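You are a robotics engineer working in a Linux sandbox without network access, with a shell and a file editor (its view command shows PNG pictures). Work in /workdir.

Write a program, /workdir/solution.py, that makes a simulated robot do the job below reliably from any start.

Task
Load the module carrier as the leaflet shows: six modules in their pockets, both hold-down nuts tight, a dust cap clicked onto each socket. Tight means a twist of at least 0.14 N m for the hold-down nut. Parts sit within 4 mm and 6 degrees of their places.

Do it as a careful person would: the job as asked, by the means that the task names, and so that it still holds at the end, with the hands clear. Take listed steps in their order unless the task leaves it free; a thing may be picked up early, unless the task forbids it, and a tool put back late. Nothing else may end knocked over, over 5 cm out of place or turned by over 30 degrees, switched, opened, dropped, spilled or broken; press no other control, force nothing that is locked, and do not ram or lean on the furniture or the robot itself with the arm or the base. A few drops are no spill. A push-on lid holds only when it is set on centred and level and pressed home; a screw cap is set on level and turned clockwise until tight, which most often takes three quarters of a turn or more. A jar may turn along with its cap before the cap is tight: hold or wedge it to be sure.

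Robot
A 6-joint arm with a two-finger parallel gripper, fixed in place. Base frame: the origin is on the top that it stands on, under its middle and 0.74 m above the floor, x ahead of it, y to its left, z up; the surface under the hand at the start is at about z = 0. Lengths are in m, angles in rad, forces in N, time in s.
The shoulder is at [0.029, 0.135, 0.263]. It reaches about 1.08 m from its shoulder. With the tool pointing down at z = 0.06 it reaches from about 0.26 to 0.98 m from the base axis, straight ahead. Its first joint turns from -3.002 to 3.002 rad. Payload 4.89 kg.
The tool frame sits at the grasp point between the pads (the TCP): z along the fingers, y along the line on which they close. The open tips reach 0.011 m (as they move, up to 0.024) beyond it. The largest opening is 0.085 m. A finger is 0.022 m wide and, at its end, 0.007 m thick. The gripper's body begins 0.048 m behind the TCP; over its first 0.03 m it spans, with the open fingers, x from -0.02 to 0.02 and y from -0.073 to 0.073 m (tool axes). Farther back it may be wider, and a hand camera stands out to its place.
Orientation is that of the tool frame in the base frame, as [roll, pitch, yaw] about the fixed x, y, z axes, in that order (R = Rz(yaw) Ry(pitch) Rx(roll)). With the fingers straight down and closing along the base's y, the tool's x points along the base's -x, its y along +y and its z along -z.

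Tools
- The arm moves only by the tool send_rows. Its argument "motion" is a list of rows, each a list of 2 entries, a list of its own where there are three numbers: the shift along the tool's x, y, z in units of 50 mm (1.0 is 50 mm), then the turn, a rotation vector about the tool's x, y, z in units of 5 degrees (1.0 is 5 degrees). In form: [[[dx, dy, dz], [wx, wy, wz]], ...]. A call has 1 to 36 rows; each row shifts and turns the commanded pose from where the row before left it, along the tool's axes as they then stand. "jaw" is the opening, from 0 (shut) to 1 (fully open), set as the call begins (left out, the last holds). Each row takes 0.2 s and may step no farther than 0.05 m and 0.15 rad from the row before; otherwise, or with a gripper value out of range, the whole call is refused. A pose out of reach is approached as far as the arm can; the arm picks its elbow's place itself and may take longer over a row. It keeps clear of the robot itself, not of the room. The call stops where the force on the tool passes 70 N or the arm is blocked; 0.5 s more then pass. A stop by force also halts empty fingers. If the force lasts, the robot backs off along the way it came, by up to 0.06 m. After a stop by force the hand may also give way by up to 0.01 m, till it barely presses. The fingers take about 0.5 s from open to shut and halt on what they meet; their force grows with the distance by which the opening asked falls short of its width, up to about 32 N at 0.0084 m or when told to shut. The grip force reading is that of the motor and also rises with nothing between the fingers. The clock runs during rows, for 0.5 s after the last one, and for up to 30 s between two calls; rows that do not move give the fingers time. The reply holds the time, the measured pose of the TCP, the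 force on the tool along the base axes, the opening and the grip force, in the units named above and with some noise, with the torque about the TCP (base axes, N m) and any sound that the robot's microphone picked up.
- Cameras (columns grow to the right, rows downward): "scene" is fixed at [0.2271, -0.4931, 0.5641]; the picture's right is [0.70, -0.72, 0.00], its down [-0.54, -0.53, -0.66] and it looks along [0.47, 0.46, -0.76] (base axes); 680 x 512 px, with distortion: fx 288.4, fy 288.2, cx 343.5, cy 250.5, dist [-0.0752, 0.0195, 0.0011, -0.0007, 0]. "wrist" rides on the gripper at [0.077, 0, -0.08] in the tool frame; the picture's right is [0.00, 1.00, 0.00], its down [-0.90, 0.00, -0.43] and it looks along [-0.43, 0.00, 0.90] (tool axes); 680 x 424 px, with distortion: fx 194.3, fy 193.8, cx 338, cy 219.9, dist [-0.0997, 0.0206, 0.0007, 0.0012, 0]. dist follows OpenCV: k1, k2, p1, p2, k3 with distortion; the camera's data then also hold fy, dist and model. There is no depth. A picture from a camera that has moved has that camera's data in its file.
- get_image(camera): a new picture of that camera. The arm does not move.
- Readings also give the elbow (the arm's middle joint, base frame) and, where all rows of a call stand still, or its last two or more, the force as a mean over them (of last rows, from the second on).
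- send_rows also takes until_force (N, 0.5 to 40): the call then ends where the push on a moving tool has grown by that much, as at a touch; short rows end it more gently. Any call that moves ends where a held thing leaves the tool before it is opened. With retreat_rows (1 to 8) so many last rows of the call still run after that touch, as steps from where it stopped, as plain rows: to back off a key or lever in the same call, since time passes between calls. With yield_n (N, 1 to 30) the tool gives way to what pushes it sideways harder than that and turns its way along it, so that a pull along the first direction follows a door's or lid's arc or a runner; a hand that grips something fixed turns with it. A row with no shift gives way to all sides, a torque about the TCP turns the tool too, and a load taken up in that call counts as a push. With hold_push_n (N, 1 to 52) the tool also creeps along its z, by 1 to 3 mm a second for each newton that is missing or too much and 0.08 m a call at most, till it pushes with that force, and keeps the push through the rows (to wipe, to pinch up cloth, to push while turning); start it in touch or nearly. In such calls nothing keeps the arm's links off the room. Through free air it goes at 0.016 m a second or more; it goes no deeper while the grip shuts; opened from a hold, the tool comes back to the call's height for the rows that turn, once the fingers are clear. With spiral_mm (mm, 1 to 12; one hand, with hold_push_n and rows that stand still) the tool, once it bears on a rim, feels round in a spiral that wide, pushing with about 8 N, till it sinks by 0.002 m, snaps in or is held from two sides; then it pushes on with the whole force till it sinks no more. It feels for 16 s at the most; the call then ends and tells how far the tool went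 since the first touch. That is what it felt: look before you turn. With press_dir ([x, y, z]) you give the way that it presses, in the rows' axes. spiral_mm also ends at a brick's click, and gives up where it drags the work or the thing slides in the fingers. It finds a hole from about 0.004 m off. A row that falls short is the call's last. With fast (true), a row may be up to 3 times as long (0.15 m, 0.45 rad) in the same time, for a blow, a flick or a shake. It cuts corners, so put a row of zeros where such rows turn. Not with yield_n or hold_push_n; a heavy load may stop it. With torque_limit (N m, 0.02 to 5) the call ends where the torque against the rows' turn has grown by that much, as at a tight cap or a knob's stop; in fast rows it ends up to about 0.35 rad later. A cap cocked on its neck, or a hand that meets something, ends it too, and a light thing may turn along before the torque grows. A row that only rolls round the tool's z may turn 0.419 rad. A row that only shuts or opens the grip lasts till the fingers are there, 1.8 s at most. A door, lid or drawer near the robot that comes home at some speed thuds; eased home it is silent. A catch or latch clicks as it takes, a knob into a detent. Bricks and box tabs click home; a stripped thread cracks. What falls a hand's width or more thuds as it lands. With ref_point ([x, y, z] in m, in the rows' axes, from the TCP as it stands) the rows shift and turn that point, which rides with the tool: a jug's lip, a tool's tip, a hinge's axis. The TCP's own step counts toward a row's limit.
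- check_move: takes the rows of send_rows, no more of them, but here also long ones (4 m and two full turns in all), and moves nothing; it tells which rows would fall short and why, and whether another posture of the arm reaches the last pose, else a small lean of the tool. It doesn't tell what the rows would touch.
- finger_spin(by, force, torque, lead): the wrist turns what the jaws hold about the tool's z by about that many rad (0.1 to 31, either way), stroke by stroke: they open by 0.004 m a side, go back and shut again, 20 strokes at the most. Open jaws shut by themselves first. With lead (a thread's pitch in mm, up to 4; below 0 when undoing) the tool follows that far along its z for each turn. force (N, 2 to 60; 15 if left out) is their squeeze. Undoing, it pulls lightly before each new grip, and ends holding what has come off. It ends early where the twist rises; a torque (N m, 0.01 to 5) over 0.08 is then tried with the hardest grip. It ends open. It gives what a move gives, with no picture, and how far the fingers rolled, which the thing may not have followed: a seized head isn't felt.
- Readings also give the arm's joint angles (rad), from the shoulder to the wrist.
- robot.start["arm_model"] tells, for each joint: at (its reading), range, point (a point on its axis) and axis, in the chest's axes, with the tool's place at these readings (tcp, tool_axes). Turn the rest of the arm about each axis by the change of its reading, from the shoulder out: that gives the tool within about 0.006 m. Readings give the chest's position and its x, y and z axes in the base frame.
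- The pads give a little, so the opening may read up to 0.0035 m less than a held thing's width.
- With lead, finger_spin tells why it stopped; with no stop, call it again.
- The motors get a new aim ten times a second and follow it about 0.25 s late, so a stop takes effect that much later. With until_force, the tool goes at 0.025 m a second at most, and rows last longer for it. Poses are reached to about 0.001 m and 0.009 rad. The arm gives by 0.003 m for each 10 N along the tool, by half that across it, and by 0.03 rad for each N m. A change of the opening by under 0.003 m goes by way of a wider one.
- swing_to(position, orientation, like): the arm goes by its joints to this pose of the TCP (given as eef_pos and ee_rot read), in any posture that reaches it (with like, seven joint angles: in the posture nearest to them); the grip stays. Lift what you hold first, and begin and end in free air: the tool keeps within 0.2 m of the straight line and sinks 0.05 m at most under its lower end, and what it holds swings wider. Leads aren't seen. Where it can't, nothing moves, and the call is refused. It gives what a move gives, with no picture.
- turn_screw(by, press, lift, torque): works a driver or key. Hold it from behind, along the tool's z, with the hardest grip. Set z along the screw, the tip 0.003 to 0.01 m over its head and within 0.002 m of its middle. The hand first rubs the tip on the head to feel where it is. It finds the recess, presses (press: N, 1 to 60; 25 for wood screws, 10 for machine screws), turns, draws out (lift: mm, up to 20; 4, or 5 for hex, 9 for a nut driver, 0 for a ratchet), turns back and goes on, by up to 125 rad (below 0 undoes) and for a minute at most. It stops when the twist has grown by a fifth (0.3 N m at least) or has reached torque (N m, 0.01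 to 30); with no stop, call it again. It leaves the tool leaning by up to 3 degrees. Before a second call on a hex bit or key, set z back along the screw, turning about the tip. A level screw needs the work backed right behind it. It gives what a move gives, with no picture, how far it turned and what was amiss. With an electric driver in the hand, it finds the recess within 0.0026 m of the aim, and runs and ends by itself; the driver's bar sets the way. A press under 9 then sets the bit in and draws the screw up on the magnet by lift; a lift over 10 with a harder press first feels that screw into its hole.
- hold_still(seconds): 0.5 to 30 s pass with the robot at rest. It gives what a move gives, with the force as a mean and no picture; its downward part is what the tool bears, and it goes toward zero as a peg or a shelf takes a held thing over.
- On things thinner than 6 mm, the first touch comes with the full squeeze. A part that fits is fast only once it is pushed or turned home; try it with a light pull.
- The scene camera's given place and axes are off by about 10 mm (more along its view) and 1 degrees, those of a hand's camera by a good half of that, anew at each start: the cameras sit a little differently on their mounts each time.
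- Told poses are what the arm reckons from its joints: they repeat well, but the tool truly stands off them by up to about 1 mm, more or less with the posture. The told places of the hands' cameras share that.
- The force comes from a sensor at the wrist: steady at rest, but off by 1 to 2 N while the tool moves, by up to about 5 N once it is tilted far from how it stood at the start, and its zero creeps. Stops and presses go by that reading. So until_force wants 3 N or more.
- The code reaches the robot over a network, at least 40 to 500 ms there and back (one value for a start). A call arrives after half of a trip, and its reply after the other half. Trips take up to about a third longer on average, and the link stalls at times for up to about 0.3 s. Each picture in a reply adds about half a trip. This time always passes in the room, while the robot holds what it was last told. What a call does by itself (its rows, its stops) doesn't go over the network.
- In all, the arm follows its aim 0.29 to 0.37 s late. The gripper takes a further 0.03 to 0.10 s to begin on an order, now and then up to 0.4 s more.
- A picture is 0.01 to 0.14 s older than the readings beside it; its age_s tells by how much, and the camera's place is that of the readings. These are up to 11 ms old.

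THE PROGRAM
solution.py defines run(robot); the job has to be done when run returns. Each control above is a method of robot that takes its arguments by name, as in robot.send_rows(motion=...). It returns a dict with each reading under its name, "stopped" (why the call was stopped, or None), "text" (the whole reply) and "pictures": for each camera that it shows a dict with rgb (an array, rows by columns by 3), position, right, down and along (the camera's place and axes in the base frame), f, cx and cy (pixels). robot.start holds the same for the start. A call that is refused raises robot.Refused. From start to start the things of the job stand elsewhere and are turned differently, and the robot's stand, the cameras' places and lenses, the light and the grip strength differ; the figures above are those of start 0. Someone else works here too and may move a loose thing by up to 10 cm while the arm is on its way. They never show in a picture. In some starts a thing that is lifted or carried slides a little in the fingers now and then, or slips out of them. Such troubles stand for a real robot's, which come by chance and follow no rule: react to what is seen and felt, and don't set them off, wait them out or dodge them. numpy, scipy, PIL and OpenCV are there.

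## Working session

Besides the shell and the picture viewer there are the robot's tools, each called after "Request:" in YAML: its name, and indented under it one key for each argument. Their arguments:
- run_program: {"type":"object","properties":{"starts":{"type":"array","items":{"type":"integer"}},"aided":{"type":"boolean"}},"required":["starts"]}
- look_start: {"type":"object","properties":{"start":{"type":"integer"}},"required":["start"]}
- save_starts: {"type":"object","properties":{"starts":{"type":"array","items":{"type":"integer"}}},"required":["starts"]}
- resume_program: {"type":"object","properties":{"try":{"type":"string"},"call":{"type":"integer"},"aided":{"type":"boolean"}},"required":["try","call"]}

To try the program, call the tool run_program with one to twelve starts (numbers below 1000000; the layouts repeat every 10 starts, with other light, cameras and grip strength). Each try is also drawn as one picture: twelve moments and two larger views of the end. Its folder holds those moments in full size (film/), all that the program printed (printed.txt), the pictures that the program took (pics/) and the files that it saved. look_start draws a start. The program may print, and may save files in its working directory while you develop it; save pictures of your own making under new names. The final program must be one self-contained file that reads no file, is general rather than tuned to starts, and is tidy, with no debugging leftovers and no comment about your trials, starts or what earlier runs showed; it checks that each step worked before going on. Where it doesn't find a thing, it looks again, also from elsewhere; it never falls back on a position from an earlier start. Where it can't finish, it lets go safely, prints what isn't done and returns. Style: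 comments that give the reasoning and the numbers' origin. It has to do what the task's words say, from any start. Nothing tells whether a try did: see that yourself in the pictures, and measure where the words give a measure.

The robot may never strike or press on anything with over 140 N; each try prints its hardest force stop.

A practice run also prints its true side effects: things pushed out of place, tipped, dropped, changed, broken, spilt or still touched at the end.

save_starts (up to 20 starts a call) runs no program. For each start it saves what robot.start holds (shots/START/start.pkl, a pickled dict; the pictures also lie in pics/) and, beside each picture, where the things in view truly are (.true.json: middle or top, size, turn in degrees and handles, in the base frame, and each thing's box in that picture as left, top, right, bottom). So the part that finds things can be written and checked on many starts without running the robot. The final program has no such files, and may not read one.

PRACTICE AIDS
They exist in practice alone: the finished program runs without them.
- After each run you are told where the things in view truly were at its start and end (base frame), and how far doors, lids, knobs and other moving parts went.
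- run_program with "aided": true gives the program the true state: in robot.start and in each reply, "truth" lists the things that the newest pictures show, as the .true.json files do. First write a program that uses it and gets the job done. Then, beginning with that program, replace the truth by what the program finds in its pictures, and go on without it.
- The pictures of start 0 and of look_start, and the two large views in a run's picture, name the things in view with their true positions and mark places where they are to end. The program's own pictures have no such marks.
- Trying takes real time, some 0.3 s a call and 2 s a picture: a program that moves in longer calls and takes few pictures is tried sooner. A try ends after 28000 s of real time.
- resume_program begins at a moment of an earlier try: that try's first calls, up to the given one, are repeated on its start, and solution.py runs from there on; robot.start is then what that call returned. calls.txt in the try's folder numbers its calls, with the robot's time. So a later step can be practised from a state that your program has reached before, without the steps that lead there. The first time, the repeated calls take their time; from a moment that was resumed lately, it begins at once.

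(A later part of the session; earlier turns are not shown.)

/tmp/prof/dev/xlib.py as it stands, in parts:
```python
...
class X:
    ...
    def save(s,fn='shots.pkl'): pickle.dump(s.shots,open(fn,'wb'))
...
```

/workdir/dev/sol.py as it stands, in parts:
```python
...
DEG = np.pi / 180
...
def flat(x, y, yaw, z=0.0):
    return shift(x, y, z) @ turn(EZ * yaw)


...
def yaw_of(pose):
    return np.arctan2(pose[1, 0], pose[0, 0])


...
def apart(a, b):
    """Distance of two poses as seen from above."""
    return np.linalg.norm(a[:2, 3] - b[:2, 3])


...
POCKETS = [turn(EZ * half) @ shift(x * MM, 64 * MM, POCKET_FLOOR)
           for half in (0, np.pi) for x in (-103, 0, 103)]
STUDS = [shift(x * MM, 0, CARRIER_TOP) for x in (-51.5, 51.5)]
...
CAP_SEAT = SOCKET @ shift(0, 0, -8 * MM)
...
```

Request:
run_program:
  starts: [208,311,312,313,314,315,316,317,318,319,320,328]

```text
start 208: the program ran to its end; ended at 1049 s after 424 calls; force stops 0; side effects: none; picture: runs/038_start208/film.png
truly, at the start (base frame, m): module carrier middle [0.404, -0.227, 0.02], turned 46.0 degrees; tested control module middle [0.249, -0.041, 0.015], turned -178.0 degrees; tested control module middle [0.41, 0.318, 0.015], turned -138.0 degrees; tested control module middle [0.351, 0.186, 0.015], turned 96.0 degrees; tested control module middle [0.511, 0.037, 0.015], turned 144.0 degrees; tested control module middle [0.828, -0.204, 0.015], turned -62.0 degrees; tested control module middle [0.971, -0.31, 0.015], turned 42.0 degrees; dust cap middle [0.692, -0.434, 0.011], turned -5.0 degrees; dust cap middle [0.759, -0.295, 0.011], turned 42.0 degrees; dust cap middle [0.656, -0.29, 0.011], turned -18.0 degrees; dust cap middle [0.564, -0.36,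 0.011], turned -160.0 degrees; dust cap middle [0.637, -0.107, 0.011], turned 67.0 degrees; dust cap middle [0.633, -0.397, 0.011], turned -108.0 degrees; hold-down nut middle [0.865, -0.399, 0.011], turned 53.0 degrees; hold-down nut middle [0.794, -0.594, 0.011], turned 32.0 degrees; leaflet middle [0.696, 0.119, 0.133], turned -44.0 degrees
truly, at the end (base frame, m): module carrier middle [0.401, -0.223, 0.02], turned 46.0 degrees; tested control module middle [0.375, -0.34, 0.021], turned -134.0 degrees; tested control module middle [0.428, -0.105, 0.021], turned 46.0 degrees; tested control module middle [0.447, -0.267, 0.021], turned -134.0 degrees; tested control module middle [0.284, -0.253, 0.021], turned 46.0 degrees; tested control module middle [0.357, -0.18, 0.021], turned 47.0 degrees; tested control module middle [0.518, -0.192, 0.021], turned -134.0 degrees; dust cap middle [0.489, -0.285, 0.039], turned 46.0 degrees; dust cap middle [0.418, -0.36, 0.039], turned -134.0 degrees; dust cap middle [0.385, -0.086, 0.039], turned 45.0 degrees; dust cap middle [0.241, -0.234, 0.039], turned -133.0 degrees; dust cap middle [0.314, -0.161, 0.039], turned -133.0 degrees; dust cap middle [0.561, -0.211, 0.039], turned 46.0 degrees; hold-down nut middle [0.366, -0.26, 0.034], turned 102.0 degrees; hold-down nut middle [0.437, -0.186, 0.034], turned -114.0 degrees; leaflet middle [0.696, 0.119, 0.133], turned -44.0 degrees
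module 2: the module hangs too crooked to be put in
module 3: the fingers missed the module
The carrier is loaded.

start 311: the program ran to its end; ended at 1012 s after 396 calls; force stops 0; side effects: none; picture: runs/038_start311/film.png
truly, at the start (base frame, m): module carrier middle [0.537, -0.05, 0.02], turned -45.0 degrees; tested control module middle [0.246, -0.02, 0.015], turned -52.0 degrees; tested control module middle [0.178, 0.233, 0.015], turned -81.0 degrees; tested control module middle [0.303, 0.139, 0.015], turned 96.0 degrees; tested control module middle [0.427, 0.272, 0.015], turned 88.0 degrees; tested control module middle [0.697, -0.255, 0.015], turned -141.0 degrees; tested control module middle [0.877, -0.215, 0.015], turned -166.0 degrees; dust cap middle [0.784, -0.155, 0.011], turned -116.0 degrees; dust cap middle [0.594, -0.314, 0.011], turned 54.0 degrees; dust cap middle [0.759, -0.431, 0.011], turned -117.0 degrees; dust cap middle [0.884, -0.373, 0.011], turned -116.0 degrees; dust cap middle [0.433, -0.246, 0.011], turned -59.0 degrees; dust cap middle [0.702, -0.41, 0.011], turned -143.0 degrees; hold-down nut middle [0.695, -0.512, 0.011], turned 120.0 degrees; hold-down nut middle [0.611, -0.473, 0.011], turned 14.0 degrees
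truly, at the end (base frame, m): module carrier middle [0.53, -0.051, 0.02], turned -44.0 degrees; tested control module middle [0.487, -0.098, 0.021], turned 137.0 degrees; tested control module middle [0.562, -0.168, 0.021], turned 137.0 degrees; tested control module middle [0.412, -0.027, 0.021], turned 137.0 degrees; tested control module middle [0.5, 0.065, 0.021], turned -44.0 degrees; tested control module middle [0.575, -0.005, 0.021], turned -44.0 degrees; tested control module middle [0.649, -0.076, 0.021], turned -44.0 degrees; dust cap middle [0.593, 0.037, 0.039], turned -44.0 degrees; dust cap middle [0.668, -0.033, 0.039], turned 136.0 degrees; dust cap middle [0.469, -0.141, 0.039], turned -44.0 degrees; dust cap middle [0.393, -0.07, 0.039], turned 137.0 degrees; dust cap middle [0.518, 0.108, 0.039], turned 136.0 degrees; dust cap middle [0.543, -0.211, 0.039], turned 137.0 degrees; hold-down nut middle [0.568, -0.087, 0.034], turned 108.0 degrees; hold-down nut middle [0.493, -0.016, 0.034], turned 115.0 degrees; leaflet middle [0.754, 0.134, 0.133], turned -45.0 degrees
module 6: a move ended early (stopped in row 7: the held thing left the tool; the commanded pose is now the measured one)
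The carrier is loaded.

start 312: the program ran to its end; ended at 915 s after 413 calls; force stops 0; side effects: none; picture: runs/038_start312/film.png
truly, at the start (base frame, m): module carrier middle [0.515, -0.112, 0.02], turned -48.0 degrees; tested control module middle [0.227, -0.011, 0.015], turned 131.0 degrees; tested control module middle [0.174, 0.173, 0.015], turned -142.0 degrees; tested control module middle [0.376, 0.096, 0.015], turned 47.0 degrees; tested control module middle [0.347, 0.323, 0.015], turned 99.0 degrees; tested control module middle [0.715, -0.257, 0.015], turned -27.0 degrees; tested control module middle [0.923, -0.231, 0.015], turned 116.0 degrees; dust cap middle [0.535, -0.388, 0.011], turned 17.0 degrees; dust cap middle [0.556, -0.542, 0.011], turned -58.0 degrees; dust cap middle [0.686, -0.422, 0.011], turned 77.0 degrees; dust cap middle [0.835, -0.361, 0.011], turned -134.0 degrees; dust cap middle [0.943, -0.412, 0.011], turned -52.0 degrees; dust cap middle [0.649, -0.352, 0.011], turned 90.0 degrees; hold-down nut middle [0.431, -0.379, 0.011], turned -109.0 degrees; hold-down nut middle [0.757, -0.567, 0.011], turned -50.0 degrees
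truly, at the end (base frame, m): module carrier middle [0.512, -0.111, 0.02], turned -48.0 degrees; tested control module middle [0.396, -0.078, 0.021], turned 132.0 degrees; tested control module middle [0.465, -0.154, 0.021], turned 132.0 degrees; tested control module middle [0.491, 0.008, 0.021], turned -48.0 degrees; tested control module middle [0.533, -0.23, 0.021], turned 132.0 degrees; tested control module middle [0.559, -0.069, 0.021], turned -48.0 degrees; tested control module middle [0.628, -0.145, 0.021], turned -48.0 degrees; dust cap middle [0.581, -0.028, 0.039], turned 132.0 degrees; dust cap middle [0.443, -0.196, 0.039], turned -48.0 degrees; dust cap middle [0.512, -0.272, 0.039], turned 132.0 degrees; dust cap middle [0.65, -0.104, 0.039], turned -48.0 degrees; dust cap middle [0.374, -0.119, 0.039], turned 132.0 degrees; dust cap middle [0.513, 0.05, 0.039], turned -48.0 degrees; hold-down nut middle [0.478, -0.073, 0.034], turned -127.0 degrees; hold-down nut middle [0.547, -0.149, 0.034], turned 66.0 degrees; leaflet middle [0.751, 0.068, 0.133], turned -42.0 degrees
nut 2: a move ended early (stopped in row 11: the held thing left the tool; the commanded pose is now the measured one)
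The carrier is loaded.

start 313: the program ran to its end; ended at 1079 s after 429 calls; force stops 0; side effects: none; picture: runs/038_start313/film.png
truly, at the start (base frame, m): module carrier middle [0.349, -0.295, 0.02], turned -88.0 degrees; tested control module middle [0.224, -0.065, 0.015], turned -85.0 degrees; tested control module middle [0.193, 0.083, 0.015], turned -59.0 degrees; tested control module middle [0.382, -0.038, 0.015], turned -92.0 degrees; tested control module middle [0.571, 0.0, 0.015], turned -5.0 degrees; tested control module middle [0.388, -0.542, 0.015], turned 167.0 degrees; tested control module middle [0.524, -0.727, 0.015], turned 59.0 degrees; dust cap middle [0.141, -0.319, 0.011], turned -108.0 degrees; dust cap middle [0.115, -0.684, 0.011], turned -95.0 degrees; dust cap middle [0.15, -0.758, 0.011], turned 114.0 degrees; dust cap middle [0.238, -0.546, 0.011], turned -125.0 degrees; dust cap middle [0.295, -0.73, 0.011], turned -5.0 degrees; dust cap middle [0.167, -0.523, 0.011], turned 172.0 degrees; hold-down nut middle [0.249, -0.624, 0.011], turned -80.0 degrees; hold-down nut middle [0.072, -0.536, 0.011], turned -108.0 degrees; leaflet middle [0.623, -0.302, 0.133], turned -88.0 degrees
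truly, at the end (base frame, m): module carrier middle [0.348, -0.293, 0.02], turned -88.0 degrees; tested control module middle [0.285, -0.296, 0.021], turned 92.0 degrees; tested control module middle [0.28, -0.193, 0.021], turned 92.0 degrees; tested control module middle [0.409, -0.188, 0.021], turned -88.0 degrees; tested control module middle [0.289, -0.399, 0.021], turned 92.0 degrees; tested control module middle [0.413, -0.291, 0.021], turned -88.0 degrees; tested control module middle [0.417, -0.394, 0.021], turned -87.0 degrees; dust cap middle [0.452, -0.17, 0.039], turned 92.0 degrees; dust cap middle [0.245, -0.417, 0.039], turned -88.0 degrees; dust cap middle [0.237, -0.211, 0.039], turned -88.0 degrees; dust cap middle [0.456, -0.273, 0.039], turned 92.0 degrees; dust cap middle [0.242, -0.314, 0.039], turned -88.0 degrees; dust cap middle [0.46, -0.376, 0.039], turned -88.0 degrees; hold-down nut middle [0.346, -0.242, 0.034], turned 74.0 degrees; hold-down nut middle [0.35, -0.345, 0.034], turned -17.0 degrees; leaflet middle [0.623, -0.302, 0.133], turned -88.0 degrees
The carrier is loaded.

start 314: the program ran to its end; ended at 882 s after 393 calls; force stops 0; side effects: none; picture: runs/038_start314/film.png
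truly, at the start (base frame, m): module carrier middle [0.47, 0.027, 0.02], turned -48.0 degrees; tested control module middle [0.237, 0.133, 0.015], turned -55.0 degrees; tested control module middle [0.086, 0.176, 0.015], turned -48.0 degrees; tested control module middle [0.422, 0.342, 0.015], turned -160.0 degrees; tested control module middle [0.118, 0.329, 0.015], turned 38.0 degrees; tested control module middle [0.705, -0.124, 0.015], turned -78.0 degrees; tested control module middle [0.919, -0.216, 0.015], turned 1.0 degrees; dust cap middle [0.727, -0.374, 0.011], turned 91.0 degrees; dust cap middle [0.689, -0.286, 0.011], turned -14.0 degrees; dust cap middle [0.569, -0.365, 0.011], turned 143.0 degrees; dust cap middle [0.305, -0.24, 0.011], turned -146.0 degrees; dust cap middle [0.378, -0.259, 0.011], turned 47.0 degrees; dust cap middle [0.327, -0.349, 0.011], turned 31.0 degrees; hold-down nut middle [0.411, -0.368, 0.011], turned 39.0 degrees; hold-down nut middle [0.263, -0.122, 0.011], turned 92.0 degrees
truly, at the end (base frame, m): module carrier middle [0.469, 0.028, 0.02], turned -48.0 degrees; tested control module middle [0.492, -0.091, 0.021], turned 132.0 degrees; tested control module middle [0.354, 0.061, 0.021], turned 132.0 degrees; tested control module middle [0.422, -0.014, 0.021], turned 133.0 degrees; tested control module middle [0.517, 0.072, 0.021], turned -48.0 degrees; tested control module middle [0.447, 0.148, 0.021], turned -48.0 degrees; tested control module middle [0.586, -0.005, 0.021], turned -48.0 degrees; dust cap middle [0.332, 0.02, 0.039], turned -48.0 degrees; dust cap middle [0.607, 0.036, 0.039], turned -48.0 degrees; dust cap middle [0.471, -0.132, 0.039], turned 132.0 degrees; dust cap middle [0.538,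 0.113, 0.039], turned -47.0 degrees; dust cap middle [0.469, 0.189, 0.039], turned 132.0 degrees; dust cap middle [0.401, -0.056, 0.039], turned -48.0 degrees; hold-down nut middle [0.434, 0.066, 0.034], turned 111.0 degrees; hold-down nut middle [0.503, -0.01, 0.034], turned 109.0 degrees; leaflet middle [0.698, 0.189, 0.133], turned -46.0 degrees
The carrier is loaded.

start 315: the program ran to its end; ended at 919 s after 380 calls; force stops 0; side effects: none; picture: runs/038_start315/film.png
truly, at the start (base frame, m): module carrier middle [0.332, -0.418, 0.02], turned -84.0 degrees; tested control module middle [0.27, -0.17, 0.015], turned 96.0 degrees; tested control module middle [0.263, -0.035, 0.015], turned -104.0 degrees; tested control module middle [0.422, -0.148, 0.015], turned 59.0 degrees; tested control module middle [0.458, 0.025, 0.015], turned 13.0 degrees; tested control module middle [0.427, -0.686, 0.015], turned -96.0 degrees; tested control module middle [0.506, -0.853, 0.015], turned -159.0 degrees; dust cap middle [0.045, -0.451, 0.011], turned 50.0 degrees; dust cap middle [0.58, -0.676, 0.011], turned -13.0 degrees; dust cap middle [0.109, -0.666, 0.011], turned 93.0 degrees; dust cap middle [0.214, -0.643, 0.011], turned 112.0 degrees; dust cap middle [0.032, -0.738, 0.011], turned -55.0 degrees; dust cap middle [0.284, -0.897, 0.011], turned 60.0 degrees; hold-down nut middle [0.308, -0.767, 0.011], turned -164.0 degrees; hold-down nut middle [0.196, -0.888, 0.011], turned -65.0 degrees; leaflet middle [0.634, -0.415, 0.133], turned -90.0 degrees
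truly, at the end (base frame, m): module carrier middle [0.332, -0.416, 0.02], turned -84.0 degrees; tested control module middle [0.268, -0.423, 0.021], turned 96.0 degrees; tested control module middle [0.279, -0.524, 0.021], turned 96.0 degrees; tested control module middle [0.385, -0.307, 0.021], turned -84.0 degrees; tested control module middle [0.406, -0.512, 0.021], turned -84.0 degrees; tested control module middle [0.396, -0.41, 0.021], turned -84.0 degrees; tested control module middle [0.258, -0.321, 0.021], turned 95.0 degrees; dust cap middle [0.237, -0.545, 0.039], turned -85.0 degrees; dust cap middle [0.216, -0.341, 0.039], turned 95.0 degrees; dust cap middle [0.438, -0.389, 0.039], turned -85.0 degrees; dust cap middle [0.427, -0.287, 0.039], turned 96.0 degrees; dust cap middle [0.448, -0.491, 0.039], turned -84.0 degrees; dust cap middle [0.226, -0.443, 0.039], turned -85.0 degrees; hold-down nut middle [0.326, -0.365, 0.034], turned 144.0 degrees; hold-down nut middle [0.337, -0.467, 0.034], turned -27.0 degrees; leaflet middle [0.634, -0.415, 0.133], turned -90.0 degrees
The carrier is loaded.

start 316: the program ran to its end; ended at 1820 s after 686 calls; force stops 0; side effects: none; picture: runs/038_start316/film.png
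truly, at the start (base frame, m): module carrier middle [0.675, 0.214, 0.02], turned -137.0 degrees; tested control module middle [0.574, 0.502, 0.015], turned -33.0 degrees; tested control module middle [0.834, 0.677, 0.015], turned -75.0 degrees; tested control module middle [0.889, 0.378, 0.015], turned -160.0 degrees; tested control module middle [0.975, 0.524, 0.015], turned 149.0 degrees; tested control module middle [0.53, 0.014, 0.015], turned -131.0 degrees; tested control module middle [0.442, -0.185, 0.015], turned 44.0 degrees; dust cap middle [0.455, 0.352, 0.011], turned -60.0 degrees; dust cap middle [0.387, 0.183, 0.011], turned 65.0 degrees; dust cap middle [0.334, 0.275, 0.011], turned -74.0 degrees; dust cap middle [0.288, 0.123, 0.011], turned -144.0 degrees; dust cap middle [0.443, 0.082, 0.011], turned 120.0 degrees; dust cap middle [0.325, 0.072, 0.011], turned 82.0 degrees; hold-down nut middle [0.406, 0.035, 0.011], turned 41.0 degrees; hold-down nut middle [0.276, -0.078, 0.011], turned -28.0 degrees; leaflet middle [0.862, 0.042, 0.133], turned -135.0 degrees
truly, at the end (base frame, m): module carrier middle [0.672, 0.209, 0.02], turned -138.0 degrees; tested control module middle [0.792, 0.23, 0.021], turned -138.0 degrees; tested control module middle [0.708, 0.325, 0.021], turned 42.0 degrees; tested control module middle [0.552, 0.188, 0.021], turned 43.0 degrees; tested control module middle [0.631, 0.256, 0.021], turned 42.0 degrees; tested control module middle [0.717, 0.162, 0.021], turned -138.0 degrees; tested control module middle [0.639, 0.094, 0.021], turned -138.0 degrees; dust cap middle [0.834, 0.208, 0.039], turned -138.0 degrees; dust cap middle [0.68, 0.071, 0.039], turned 42.0 degrees; dust cap middle [0.511, 0.209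, 0.039], turned 42.0 degrees; dust cap middle [0.667, 0.347, 0.039], turned -138.0 degrees; dust cap middle [0.759, 0.14, 0.039], turned 42.0 degrees; dust cap middle [0.59, 0.278, 0.039], turned -138.0 degrees; hold-down nut middle [0.71, 0.244, 0.034], turned 112.0 degrees; hold-down nut middle [0.634, 0.175, 0.034], turned -94.0 degrees; leaflet middle [0.863, 0.041, 0.133], turned -135.0 degrees
module 3: module 3 does not show in its place
The carrier is loaded.

start 317: the program ran to its end; ended at 1094 s after 478 calls; force stops 0; side effects: none; picture: runs/038_start317/film.png
truly, at the start (base frame, m): module carrier middle [0.218, -0.353, 0.02], turned 3.0 degrees; tested control module middle [0.192, -0.077, 0.015], turned 73.0 degrees; tested control module middle [0.262, 0.105, 0.015], turned -17.0 degrees; tested control module middle [0.348, -0.113, 0.015], turned 25.0 degrees; tested control module middle [0.445, 0.126, 0.015], turned -76.0 degrees; tested control module middle [0.389, -0.578, 0.015], turned -81.0 degrees; tested control module middle [0.371, -0.688, 0.015], turned -90.0 degrees; dust cap middle [0.126, -0.557, 0.011], turned -71.0 degrees; dust cap middle [0.41, -0.805, 0.011], turned -31.0 degrees; dust cap middle [0.05, -0.645, 0.011], turned 147.0 degrees; dust cap middle [0.249, -0.848, 0.011], turned -33.0 degrees; dust cap middle [0.153, -0.762, 0.011], turned 17.0 degrees; dust cap middle [0.269, -0.734, 0.011], turned -160.0 degrees; hold-down nut middle [0.184, -0.692, 0.011], turned -116.0 degrees; hold-down nut middle [0.209, -0.564, 0.011], turned -81.0 degrees; leaflet middle [0.58, -0.311, 0.133], turned -89.0 degrees
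truly, at the end (base frame, m): module carrier middle [0.218, -0.349, 0.02], turned 3.0 degrees; tested control module middle [0.119, -0.419, 0.021], turned -176.0 degrees; tested control module middle [0.222, -0.412, 0.021], turned -176.0 degrees; tested control module middle [0.112, -0.292, 0.021], turned 3.0 degrees; tested control module middle [0.325, -0.407, 0.021], turned -177.0 degrees; tested control module middle [0.214, -0.285, 0.021], turned 3.0 degrees; tested control module middle [0.317, -0.279, 0.021], turned 4.0 degrees; dust cap middle [0.093, -0.249, 0.039], turned -176.0 degrees; dust cap middle [0.138, -0.462, 0.039], turned -176.0 degrees; dust cap middle [0.195, -0.242, 0.039], turned 3.0 degrees; dust cap middle [0.241, -0.455, 0.039], turned 4.0 degrees; dust cap middle [0.344, -0.45, 0.039], turned 3.0 degrees; dust cap middle [0.299, -0.236, 0.039], turned -177.0 degrees; hold-down nut middle [0.269, -0.346, 0.034], turned -20.0 degrees; hold-down nut middle [0.167, -0.352, 0.034], turned -76.0 degrees; leaflet middle [0.58, -0.311, 0.133], turned -89.0 degrees
module 1: a move ended early (None)
The carrier is loaded.

start 318: the program ran to its end; ended at 1007 s after 399 calls; force stops 0; side effects: none; picture: runs/038_start318/film.png
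truly, at the start (base frame, m): module carrier middle [0.402, -0.225, 0.02], turned 46.0 degrees; tested control module middle [0.247, -0.04, 0.015], turned -178.0 degrees; tested control module middle [0.408, 0.319, 0.015], turned -138.0 degrees; tested control module middle [0.35, 0.187, 0.015], turned 96.0 degrees; tested control module middle [0.509, 0.039, 0.015], turned 144.0 degrees; tested control module middle [0.827, -0.202, 0.015], turned -62.0 degrees; tested control module middle [0.969, -0.309, 0.015], turned 42.0 degrees; dust cap middle [0.69, -0.432, 0.011], turned -5.0 degrees; dust cap middle [0.757, -0.294, 0.011], turned 42.0 degrees; dust cap middle [0.654, -0.289, 0.011], turned -18.0 degrees; dust cap middle [0.562, -0.359, 0.011], turned -160.0 degrees; dust cap middle [0.635, -0.106, 0.011], turned 67.0 degrees; dust cap middle [0.631, -0.395, 0.011], turned -108.0 degrees; hold-down nut middle [0.864, -0.398, 0.011], turned 53.0 degrees; hold-down nut middle [0.792, -0.593, 0.011], turned 32.0 degrees; leaflet middle [0.694, 0.12, 0.133], turned -44.0 degrees
truly, at the end (base frame, m): module carrier middle [0.401, -0.224, 0.02], turned 46.0 degrees; tested control module middle [0.375, -0.342, 0.021], turned -134.0 degrees; tested control module middle [0.446, -0.268, 0.021], turned -134.0 degrees; tested control module middle [0.428, -0.104, 0.021], turned 46.0 degrees; tested control module middle [0.283, -0.254, 0.021], turned 46.0 degrees; tested control module middle [0.355, -0.18, 0.021], turned 46.0 degrees; tested control module middle [0.519, -0.195, 0.021], turned -134.0 degrees; dust cap middle [0.489, -0.287, 0.039], turned 46.0 degrees; dust cap middle [0.418, -0.361, 0.039], turned -134.0 degrees; dust cap middle [0.385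, -0.085, 0.039], turned 46.0 degrees; dust cap middle [0.24, -0.235, 0.039], turned 46.0 degrees; dust cap middle [0.312, -0.161, 0.039], turned -134.0 degrees; dust cap middle [0.562, -0.214, 0.039], turned 45.0 degrees; hold-down nut middle [0.366, -0.261, 0.034], turned 73.0 degrees; hold-down nut middle [0.437, -0.186, 0.034], turned -102.0 degrees; leaflet middle [0.694, 0.12, 0.133], turned -44.0 degrees
module 5: the fingers missed the module
The carrier is loaded.

start 319: the program ran to its end; ended at 981 s after 432 calls; force stops 0; side effects: none; picture: runs/038_start319/film.png
truly, at the start (base frame, m): module carrier middle [0.307, -0.341, 0.02], turned -87.0 degrees; tested control module middle [0.208, -0.08, 0.015], turned -114.0 degrees; tested control module middle [0.197, 0.068, 0.015], turned 65.0 degrees; tested control module middle [0.389, -0.109, 0.015], turned -94.0 degrees; tested control module middle [0.459, 0.054, 0.015], turned 124.0 degrees; tested control module middle [0.291, -0.693, 0.015], turned -2.0 degrees; tested control module middle [0.534, -0.664, 0.015], turned 149.0 degrees; dust cap middle [0.407, -0.56, 0.011], turned 93.0 degrees; dust cap middle [0.028, -0.656, 0.011], turned 97.0 degrees; dust cap middle [0.307, -0.892, 0.011], turned -57.0 degrees; dust cap middle [0.058, -0.782, 0.011], turned 82.0 degrees; dust cap middle [0.148, -0.686, 0.011], turned -95.0 degrees; dust cap middle [0.185, -0.802, 0.011], turned -93.0 degrees; hold-down nut middle [0.097, -0.455, 0.011], turned 141.0 degrees; hold-down nut middle [0.197, -0.572, 0.011], turned 114.0 degrees
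truly, at the end (base frame, m): module carrier middle [0.306, -0.338, 0.02], turned -88.0 degrees; tested control module middle [0.243, -0.341, 0.021], turned 92.0 degrees; tested control module middle [0.238, -0.237, 0.021], turned 93.0 degrees; tested control module middle [0.364, -0.232, 0.021], turned -88.0 degrees; tested control module middle [0.246, -0.443, 0.021], turned 92.0 degrees; tested control module middle [0.37, -0.336, 0.021], turned -88.0 degrees; tested control module middle [0.373, -0.438, 0.021], turned -87.0 degrees; dust cap middle [0.408, -0.215, 0.039], turned -87.0 degrees; dust cap middle [0.203, -0.461, 0.039], turned 92.0 degrees; dust cap middle [0.194, -0.255, 0.039], turned -88.0 degrees; dust cap middle [0.199, -0.359, 0.039], turned 92.0 degrees; dust cap middle [0.413, -0.318, 0.039], turned 92.0 degrees; dust cap middle [0.416, -0.42, 0.039], turned -87.0 degrees; hold-down nut middle [0.304, -0.287, 0.034], turned 25.0 degrees; hold-down nut middle [0.308, -0.39, 0.034], turned 148.0 degrees; leaflet middle [0.569, -0.287, 0.133], turned -89.0 degrees
The carrier is loaded.

start 320: the program ran to its end; ended at 886 s after 375 calls; force stops 0; side effects: none; picture: runs/038_start320/film.png
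truly, at the start (base frame, m): module carrier middle [0.553, -0.035, 0.02], turned -45.0 degrees; tested control module middle [0.354, -0.177, 0.015], turned 138.0 degrees; tested control module middle [0.248, 0.114, 0.015], turned 141.0 degrees; tested control module middle [0.442, 0.191, 0.015], turned -55.0 degrees; tested control module middle [0.417, 0.359, 0.015], turned 41.0 degrees; tested control module middle [0.726, -0.211, 0.015], turned 138.0 degrees; tested control module middle [0.976, -0.17, 0.015], turned -2.0 degrees; dust cap middle [0.878, -0.235, 0.011], turned -91.0 degrees; dust cap middle [0.777, -0.292, 0.011], turned -152.0 degrees; dust cap middle [0.911, -0.307, 0.011], turned -70.0 degrees; dust cap middle [0.444, -0.241, 0.011], turned 77.0 degrees; dust cap middle [0.865, -0.391, 0.011], turned 5.0 degrees; dust cap middle [0.487, -0.36, 0.011], turned -56.0 degrees; hold-down nut middle [0.593, -0.301, 0.011], turned -146.0 degrees; hold-down nut middle [0.713, -0.349, 0.011], turned 70.0 degrees; leaflet middle [0.728, 0.16, 0.133], turned -45.0 degrees
truly, at the end (base frame, m): module carrier middle [0.551, -0.035, 0.02], turned -45.0 degrees; tested control module middle [0.579, -0.153, 0.021], turned 135.0 degrees; tested control module middle [0.433, -0.009, 0.021], turned 135.0 degrees; tested control module middle [0.523, 0.082, 0.021], turned -44.0 degrees; tested control module middle [0.507, -0.081, 0.021], turned 136.0 degrees; tested control module middle [0.596, 0.01, 0.021], turned -45.0 degrees; tested control module middle [0.67, -0.062, 0.021], turned -45.0 degrees; dust cap middle [0.689, -0.02, 0.039], turned -45.0 degrees; dust cap middle [0.616, 0.052, 0.039], turned -45.0 degrees; dust cap middle [0.488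, -0.124, 0.039], turned -45.0 degrees; dust cap middle [0.543, 0.125, 0.039], turned -45.0 degrees; dust cap middle [0.414, -0.052, 0.039], turned 135.0 degrees; dust cap middle [0.56, -0.196, 0.039], turned -45.0 degrees; hold-down nut middle [0.514, 0.001, 0.034], turned 168.0 degrees; hold-down nut middle [0.587, -0.071, 0.034], turned 175.0 degrees; leaflet middle [0.728, 0.16, 0.133], turned -45.0 degrees
The carrier is loaded.

start 328: the program ran to its end; ended at 930 s after 402 calls; force stops 0; side effects: none; picture: runs/038_start328/film.png
truly, at the start (base frame, m): module carrier middle [0.402, -0.225, 0.02], turned 46.0 degrees; tested control module middle [0.247, -0.04, 0.015], turned -178.0 degrees; tested control module middle [0.409, 0.319, 0.015], turned -138.0 degrees; tested control module middle [0.35, 0.187, 0.015], turned 96.0 degrees; tested control module middle [0.509, 0.039, 0.015], turned 144.0 degrees; tested control module middle [0.827, -0.202, 0.015], turned -62.0 degrees; tested control module middle [0.97, -0.309, 0.015], turned 42.0 degrees; dust cap middle [0.69, -0.432, 0.011], turned -5.0 degrees; dust cap middle [0.757, -0.293, 0.011], turned 42.0 degrees; dust cap middle [0.654, -0.288, 0.011], turned -18.0 degrees; dust cap middle [0.562, -0.359, 0.011], turned -160.0 degrees; dust cap middle [0.635, -0.105, 0.011], turned 67.0 degrees; dust cap middle [0.631, -0.395, 0.011], turned -108.0 degrees; hold-down nut middle [0.864, -0.398, 0.011], turned 53.0 degrees; hold-down nut middle [0.792, -0.592, 0.011], turned 32.0 degrees; leaflet middle [0.695, 0.12, 0.133], turned -44.0 degrees
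truly, at the end (base frame, m): module carrier middle [0.402, -0.222, 0.02], turned 46.0 degrees; tested control module middle [0.377, -0.339, 0.021], turned -134.0 degrees; tested control module middle [0.448, -0.265, 0.021], turned -134.0 degrees; tested control module middle [0.428, -0.103, 0.021], turned 45.0 degrees; tested control module middle [0.285, -0.252, 0.021], turned 46.0 degrees; tested control module middle [0.357, -0.179, 0.021], turned 46.0 degrees; tested control module middle [0.52, -0.192, 0.021], turned -134.0 degrees; dust cap middle [0.491, -0.284, 0.039], turned -134.0 degrees; dust cap middle [0.419, -0.358, 0.039], turned -135.0 degrees; dust cap middle [0.386, -0.083, 0.039], turned 45.0 degrees; dust cap middle [0.243, -0.233, 0.039], turned 46.0 degrees; dust cap middle [0.314, -0.159, 0.039], turned -134.0 degrees; dust cap middle [0.563, -0.211, 0.039], turned -133.0 degrees; hold-down nut middle [0.366, -0.259, 0.034], turned 100.0 degrees; hold-down nut middle [0.437, -0.185, 0.034], turned -99.0 degrees
The carrier is loaded.
```

```bash
cd /workdir; cmp solution.py /tmp/final_candidate_2.py && cmp solution.py runs/038_start328/solution.py && echo same; cat runs/038_start317/printed.txt | cut -c1-300; cd dev; python3 - <<'E'
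from sol import *
# true end poses as told after the run: carrier; modules; caps; nuts (x, y, yaw)
D={208:((.401,-.223,46),[(.375,-.34,-134),(.428,-.105,46),(.447,-.267,-134),(.284,-.253,46),(.357,-.18,47),(.518,-.192,-134)],[(.489,-.285,46),(.418,-.36,-134),(.385,-.086,45),(.241,-.234,-133),(.314,-.161,-133),(.561,-.211,46)],[(.366,-.26),(.437,-.186)]),
311:((.53,-.051,-44),[(.487,-.098,137),(.562,-.168,137),(.412,-.027,137),(.5,.065,-44),(.575,-.005,-44),(.649,-.076,-44)],[(.593,.037,-44),(.668,-.033,136),(.469,-.141,-44),(.393,-.07,137),(.518,.108,136),(.543,-.211,137)],[(.568,-.087),(.493,-.016)]),
312:((.512,-.111,-48),[(.396,-.078,132),(.465,-.154,132),(.491,.008,-48),(.533,-.23,132),(.559,-.069,-48),(.628,-.145,-48)],[(.581,-.028,132),(.443,-.196,-48),(.512,-.272,132),(.65,-.104,-48),(.374,-.119,132),(.513,.05,-48)],[(.478,-.073),(.547,-.149)]),
313:((.348,-.293,-88),[(.285,-.296,92),(.28,-.193,92),(.409,-.188,-88),(.289,-.399,92),(.413,-.291,-88),(.417,-.394,-87)],[(.452,-.17,92),(.245,-.417,-88),(.237,-.211,-88),(.456,-.273,92),(.242,-.314,-88),(.46,-.376,-88)],[(.346,-.242),(.35,-.345)]),
314:((.469,.028,-48),[(.492,-.091,132),(.354,.061,132),(.422,-.014,133),(.517,.072,-48),(.447,.148,-48),(.586,-.005,-48)],[(.332,.02,-48),(.607,.036,-48),(.471,-.132,132),(.538,.113,-47),(.469,.189,132),(.401,-.056,-48)],[(.434,.066),(.503,-.01)]),
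315:((.332,-.416,-84),[(.268,-.423,96),(.279,-.524,96),(.385,-.307,-84),(.406,-.512,-84),(.396,-.41,-84),(.258,-.321,95)],[(.237,-.545,-85),(.216,-.341,95),(.438,-.389,-85),(.427,-.287,96),(.448,-.491,-84),(.226,-.443,-85)],[(.326,-.365),(.337,-.467)]),
316:((.672,.209,-138),[(.792,.23,-138),(.708,.325,42),(.552,.188,43),(.631,.256,42),(.717,.162,-138),(.639,.094,-138)],[(.834,.208,-138),(.68,.071,42),(.511,.209,42),(.667,.347,-138),(.759,.14,42),(.59,.278,-138)],[(.71,.244),(.634,.175)]),
317:((.218,-.349,3),[(.119,-.419,-176),(.222,-.412,-176),(.112,-.292,3),(.325,-.407,-177),(.214,-.285,3),(.317,-.279,4)],[(.093,-.249,-176),(.138,-.462,-176),(.195,-.242,3),(.241,-.455,4),(.344,-.45,3),(.299,-.236,-177)],[(.269,-.346),(.167,-.352)]),
318:((.401,-.224,46),[(.375,-.342,-134),(.446,-.268,-134),(.428,-.104,46),(.283,-.254,46),(.355,-.18,46),(.519,-.195,-134)],[(.489,-.287,46),(.418,-.361,-134),(.385,-.085,46),(.24,-.235,46),(.312,-.161,-134),(.562,-.214,45)],[(.366,-.261),(.437,-.186)]),
319:((.306,-.338,-88),[(.243,-.341,92),(.238,-.237,93),(.364,-.232,-88),(.246,-.443,92),(.37,-.336,-88),(.373,-.438,-87)],[(.408,-.215,-87),(.203,-.461,92),(.194,-.255,-88),(.199,-.359,92),(.413,-.318,92),(.416,-.42,-87)],[(.304,-.287),(.308,-.39)]),
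320:((.551,-.035,-45),[(.579,-.153,135),(.433,-.009,135),(.523,.082,-44),(.507,-.081,136),(.596,.01,-45),(.67,-.062,-45)],[(.689,-.02,-45),(.616,.052,-45),(.488,-.124,-45),(.543,.125,-45),(.414,-.052,135),(.56,-.196,-45)],[(.514,.001),(.587,-.071)]),
328:((.402,-.222,46),[(.377,-.339,-134),(.448,-.265,-134),(.428,-.103,45),(.285,-.252,46),(.357,-.179,46),(.52,-.192,-134)],[(.491,-.284,-134),(.419,-.358,-135),(.386,-.083,45),(.243,-.233,46),(.314,-.159,-134),(.563,-.211,-133)],[(.366,-.259),(.437,-.185)])}
F=lambda p:flat(p[0],p[1],(p[2] if len(p)>2 else 0)*DEG)
for k,(c,M,C,N) in D.items():
    c=F(c); out=[]
    for got,seats,per in ((M,[c@p for p in POCKETS],360),(C,[c@p@CAP_SEAT for p in POCKETS],180),(N,[c@s for s in STUDS],1e-6)):
        e=[(apart(s,g)*1e3,abs(((yaw_of(s)-yaw_of(g))/DEG+per/2)%per-per/2)) for s in seats for g in [min(map(F,got),key=lambda g:apart(g,s))]]
        out.append('%.1f mm %.0f deg'%tuple(np.max(e,0)))
    print(k,*out,sep=' | ')
E
```

```text
same
module 1: a move ended early (None)
The carrier is loaded.
208 | 2.5 mm 1 deg | 1.8 mm 1 deg | 0.8 mm 0 deg
311 | 2.4 mm 1 deg | 2.7 mm 1 deg | 1.0 mm 0 deg
312 | 1.0 mm 0 deg | 1.2 mm 0 deg | 0.6 mm 0 deg
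313 | 1.6 mm 1 deg | 1.6 mm 0 deg | 0.6 mm 0 deg
314 | 1.7 mm 1 deg | 2.2 mm 1 deg | 0.6 mm 0 deg
315 | 1.1 mm 1 deg | 0.9 mm 1 deg | 0.7 mm 0 deg
316 | 2.3 mm 1 deg | 3.2 mm 0 deg | 0.6 mm 0 deg
317 | 1.5 mm 1 deg | 1.7 mm 1 deg | 0.5 mm 0 deg
318 | 2.1 mm 0 deg | 2.0 mm 1 deg | 1.0 mm 0 deg
319 | 2.5 mm 1 deg | 1.6 mm 1 deg | 0.6 mm 0 deg
320 | 1.6 mm 1 deg | 2.6 mm 0 deg | 0.7 mm 0 deg
328 | 1.8 mm 1 deg | 2.0 mm 1 deg | 0.8 mm 0 deg
```

View /workdir/runs/038_start316/film.png

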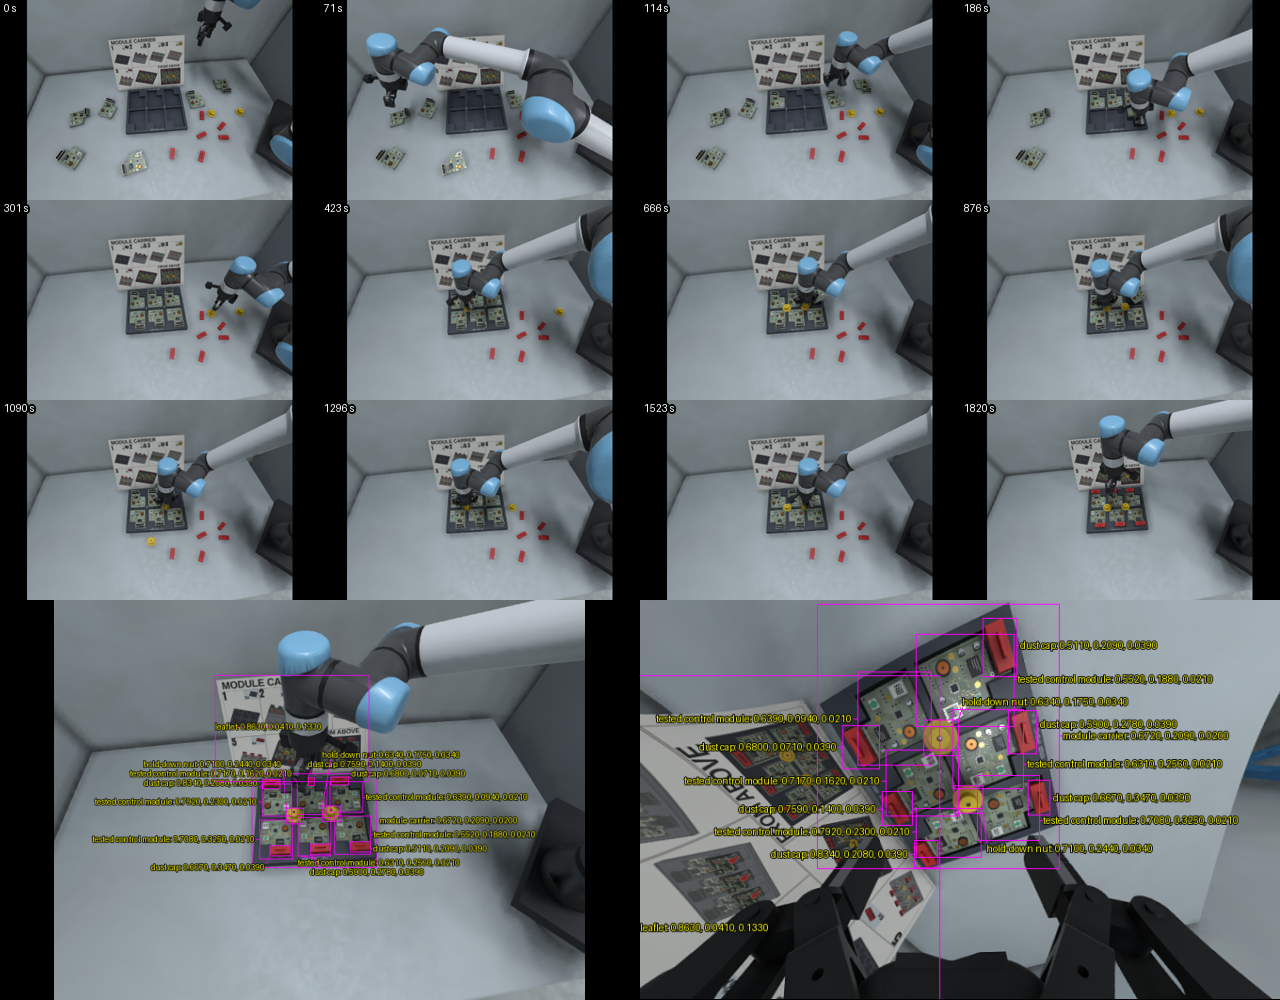

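View /workdir/runs/038_start317/film.png

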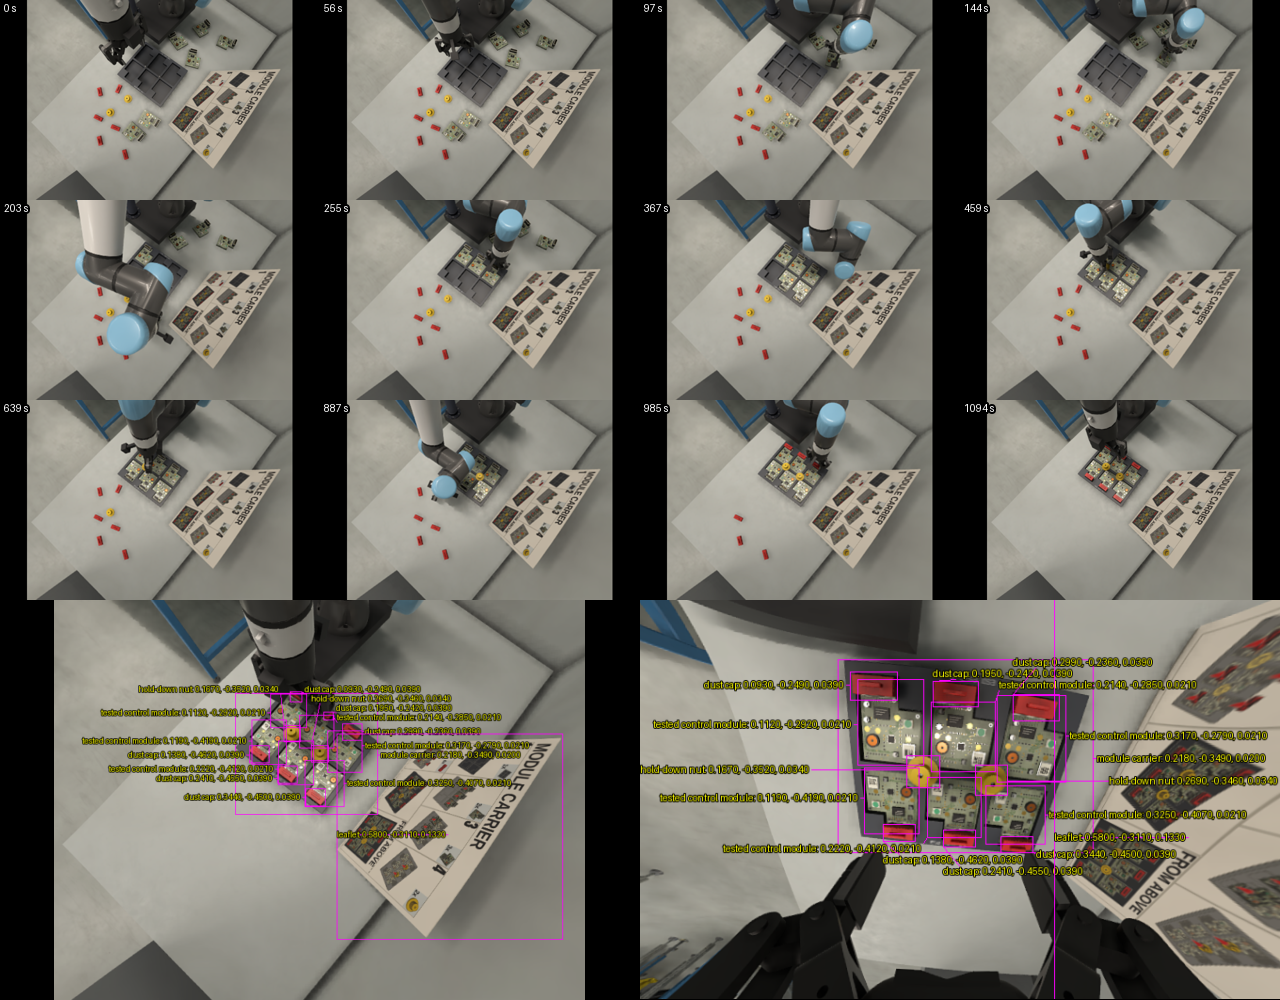

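```bash
cd /workdir; python3 - <<'E'
from PIL import Image
import glob,os,re
calls=[l.split() for l in open('runs/038_start316/calls.txt') if 'get_image' in l]
fs=sorted((f for f in glob.glob('runs/038_start316/pics/*.png') if not os.path.basename(f).startswith('000')),key=lambda f:int(os.path.basename(f).split('_')[0]))
sel=[(c[1],f) for c,f in zip(calls,fs) if 500<float(c[1])<800]; print(sel)
im=Image.new('RGB',(1360,424))
a=[f for t,f in sel if float(t)<600][-1]; b=[f for t,f in sel if float(t)>690][1]
im.paste(Image.open(a),(0,0)); im.paste(Image.open(b),(680,0)); im.save('/tmp/a.png'); print(a,b)
E
```

```text
[('507.9', 'runs/038_start316/pics/242_wrist.png'), ('509.8', 'runs/038_start316/pics/244_wrist.png'), ('516.8', 'runs/038_start316/pics/247_wrist.png'), ('524.1', 'runs/038_start316/pics/252_wrist.png'), ('531.5', 'runs/038_start316/pics/255_wrist.png'), ('533.4', 'runs/038_start316/pics/258_wrist.png'), ('539.8', 'runs/038_start316/pics/263_wrist.png'), ('545.5', 'runs/038_start316/pics/265_wrist.png'), ('724.3', 'runs/038_start316/pics/322_wrist.png'), ('726.3', 'runs/038_start316/pics/324_wrist.png'), ('726.7', 'runs/038_start316/pics/325_wrist.png'), ('731.1', 'runs/038_start316/pics/327_wrist.png'), ('735.2', 'runs/038_start316/pics/331_wrist.png'), ('741.6', 'runs/038_start316/pics/334_wrist.png'), ('741.6', 'runs/038_start316/pics/335_wrist.png'), ('744.5', 'runs/038_start316/pics/337_wrist.png')]
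runs/038_start316/pics/265_wrist.png runs/038_start316/pics/324_wrist.png
```

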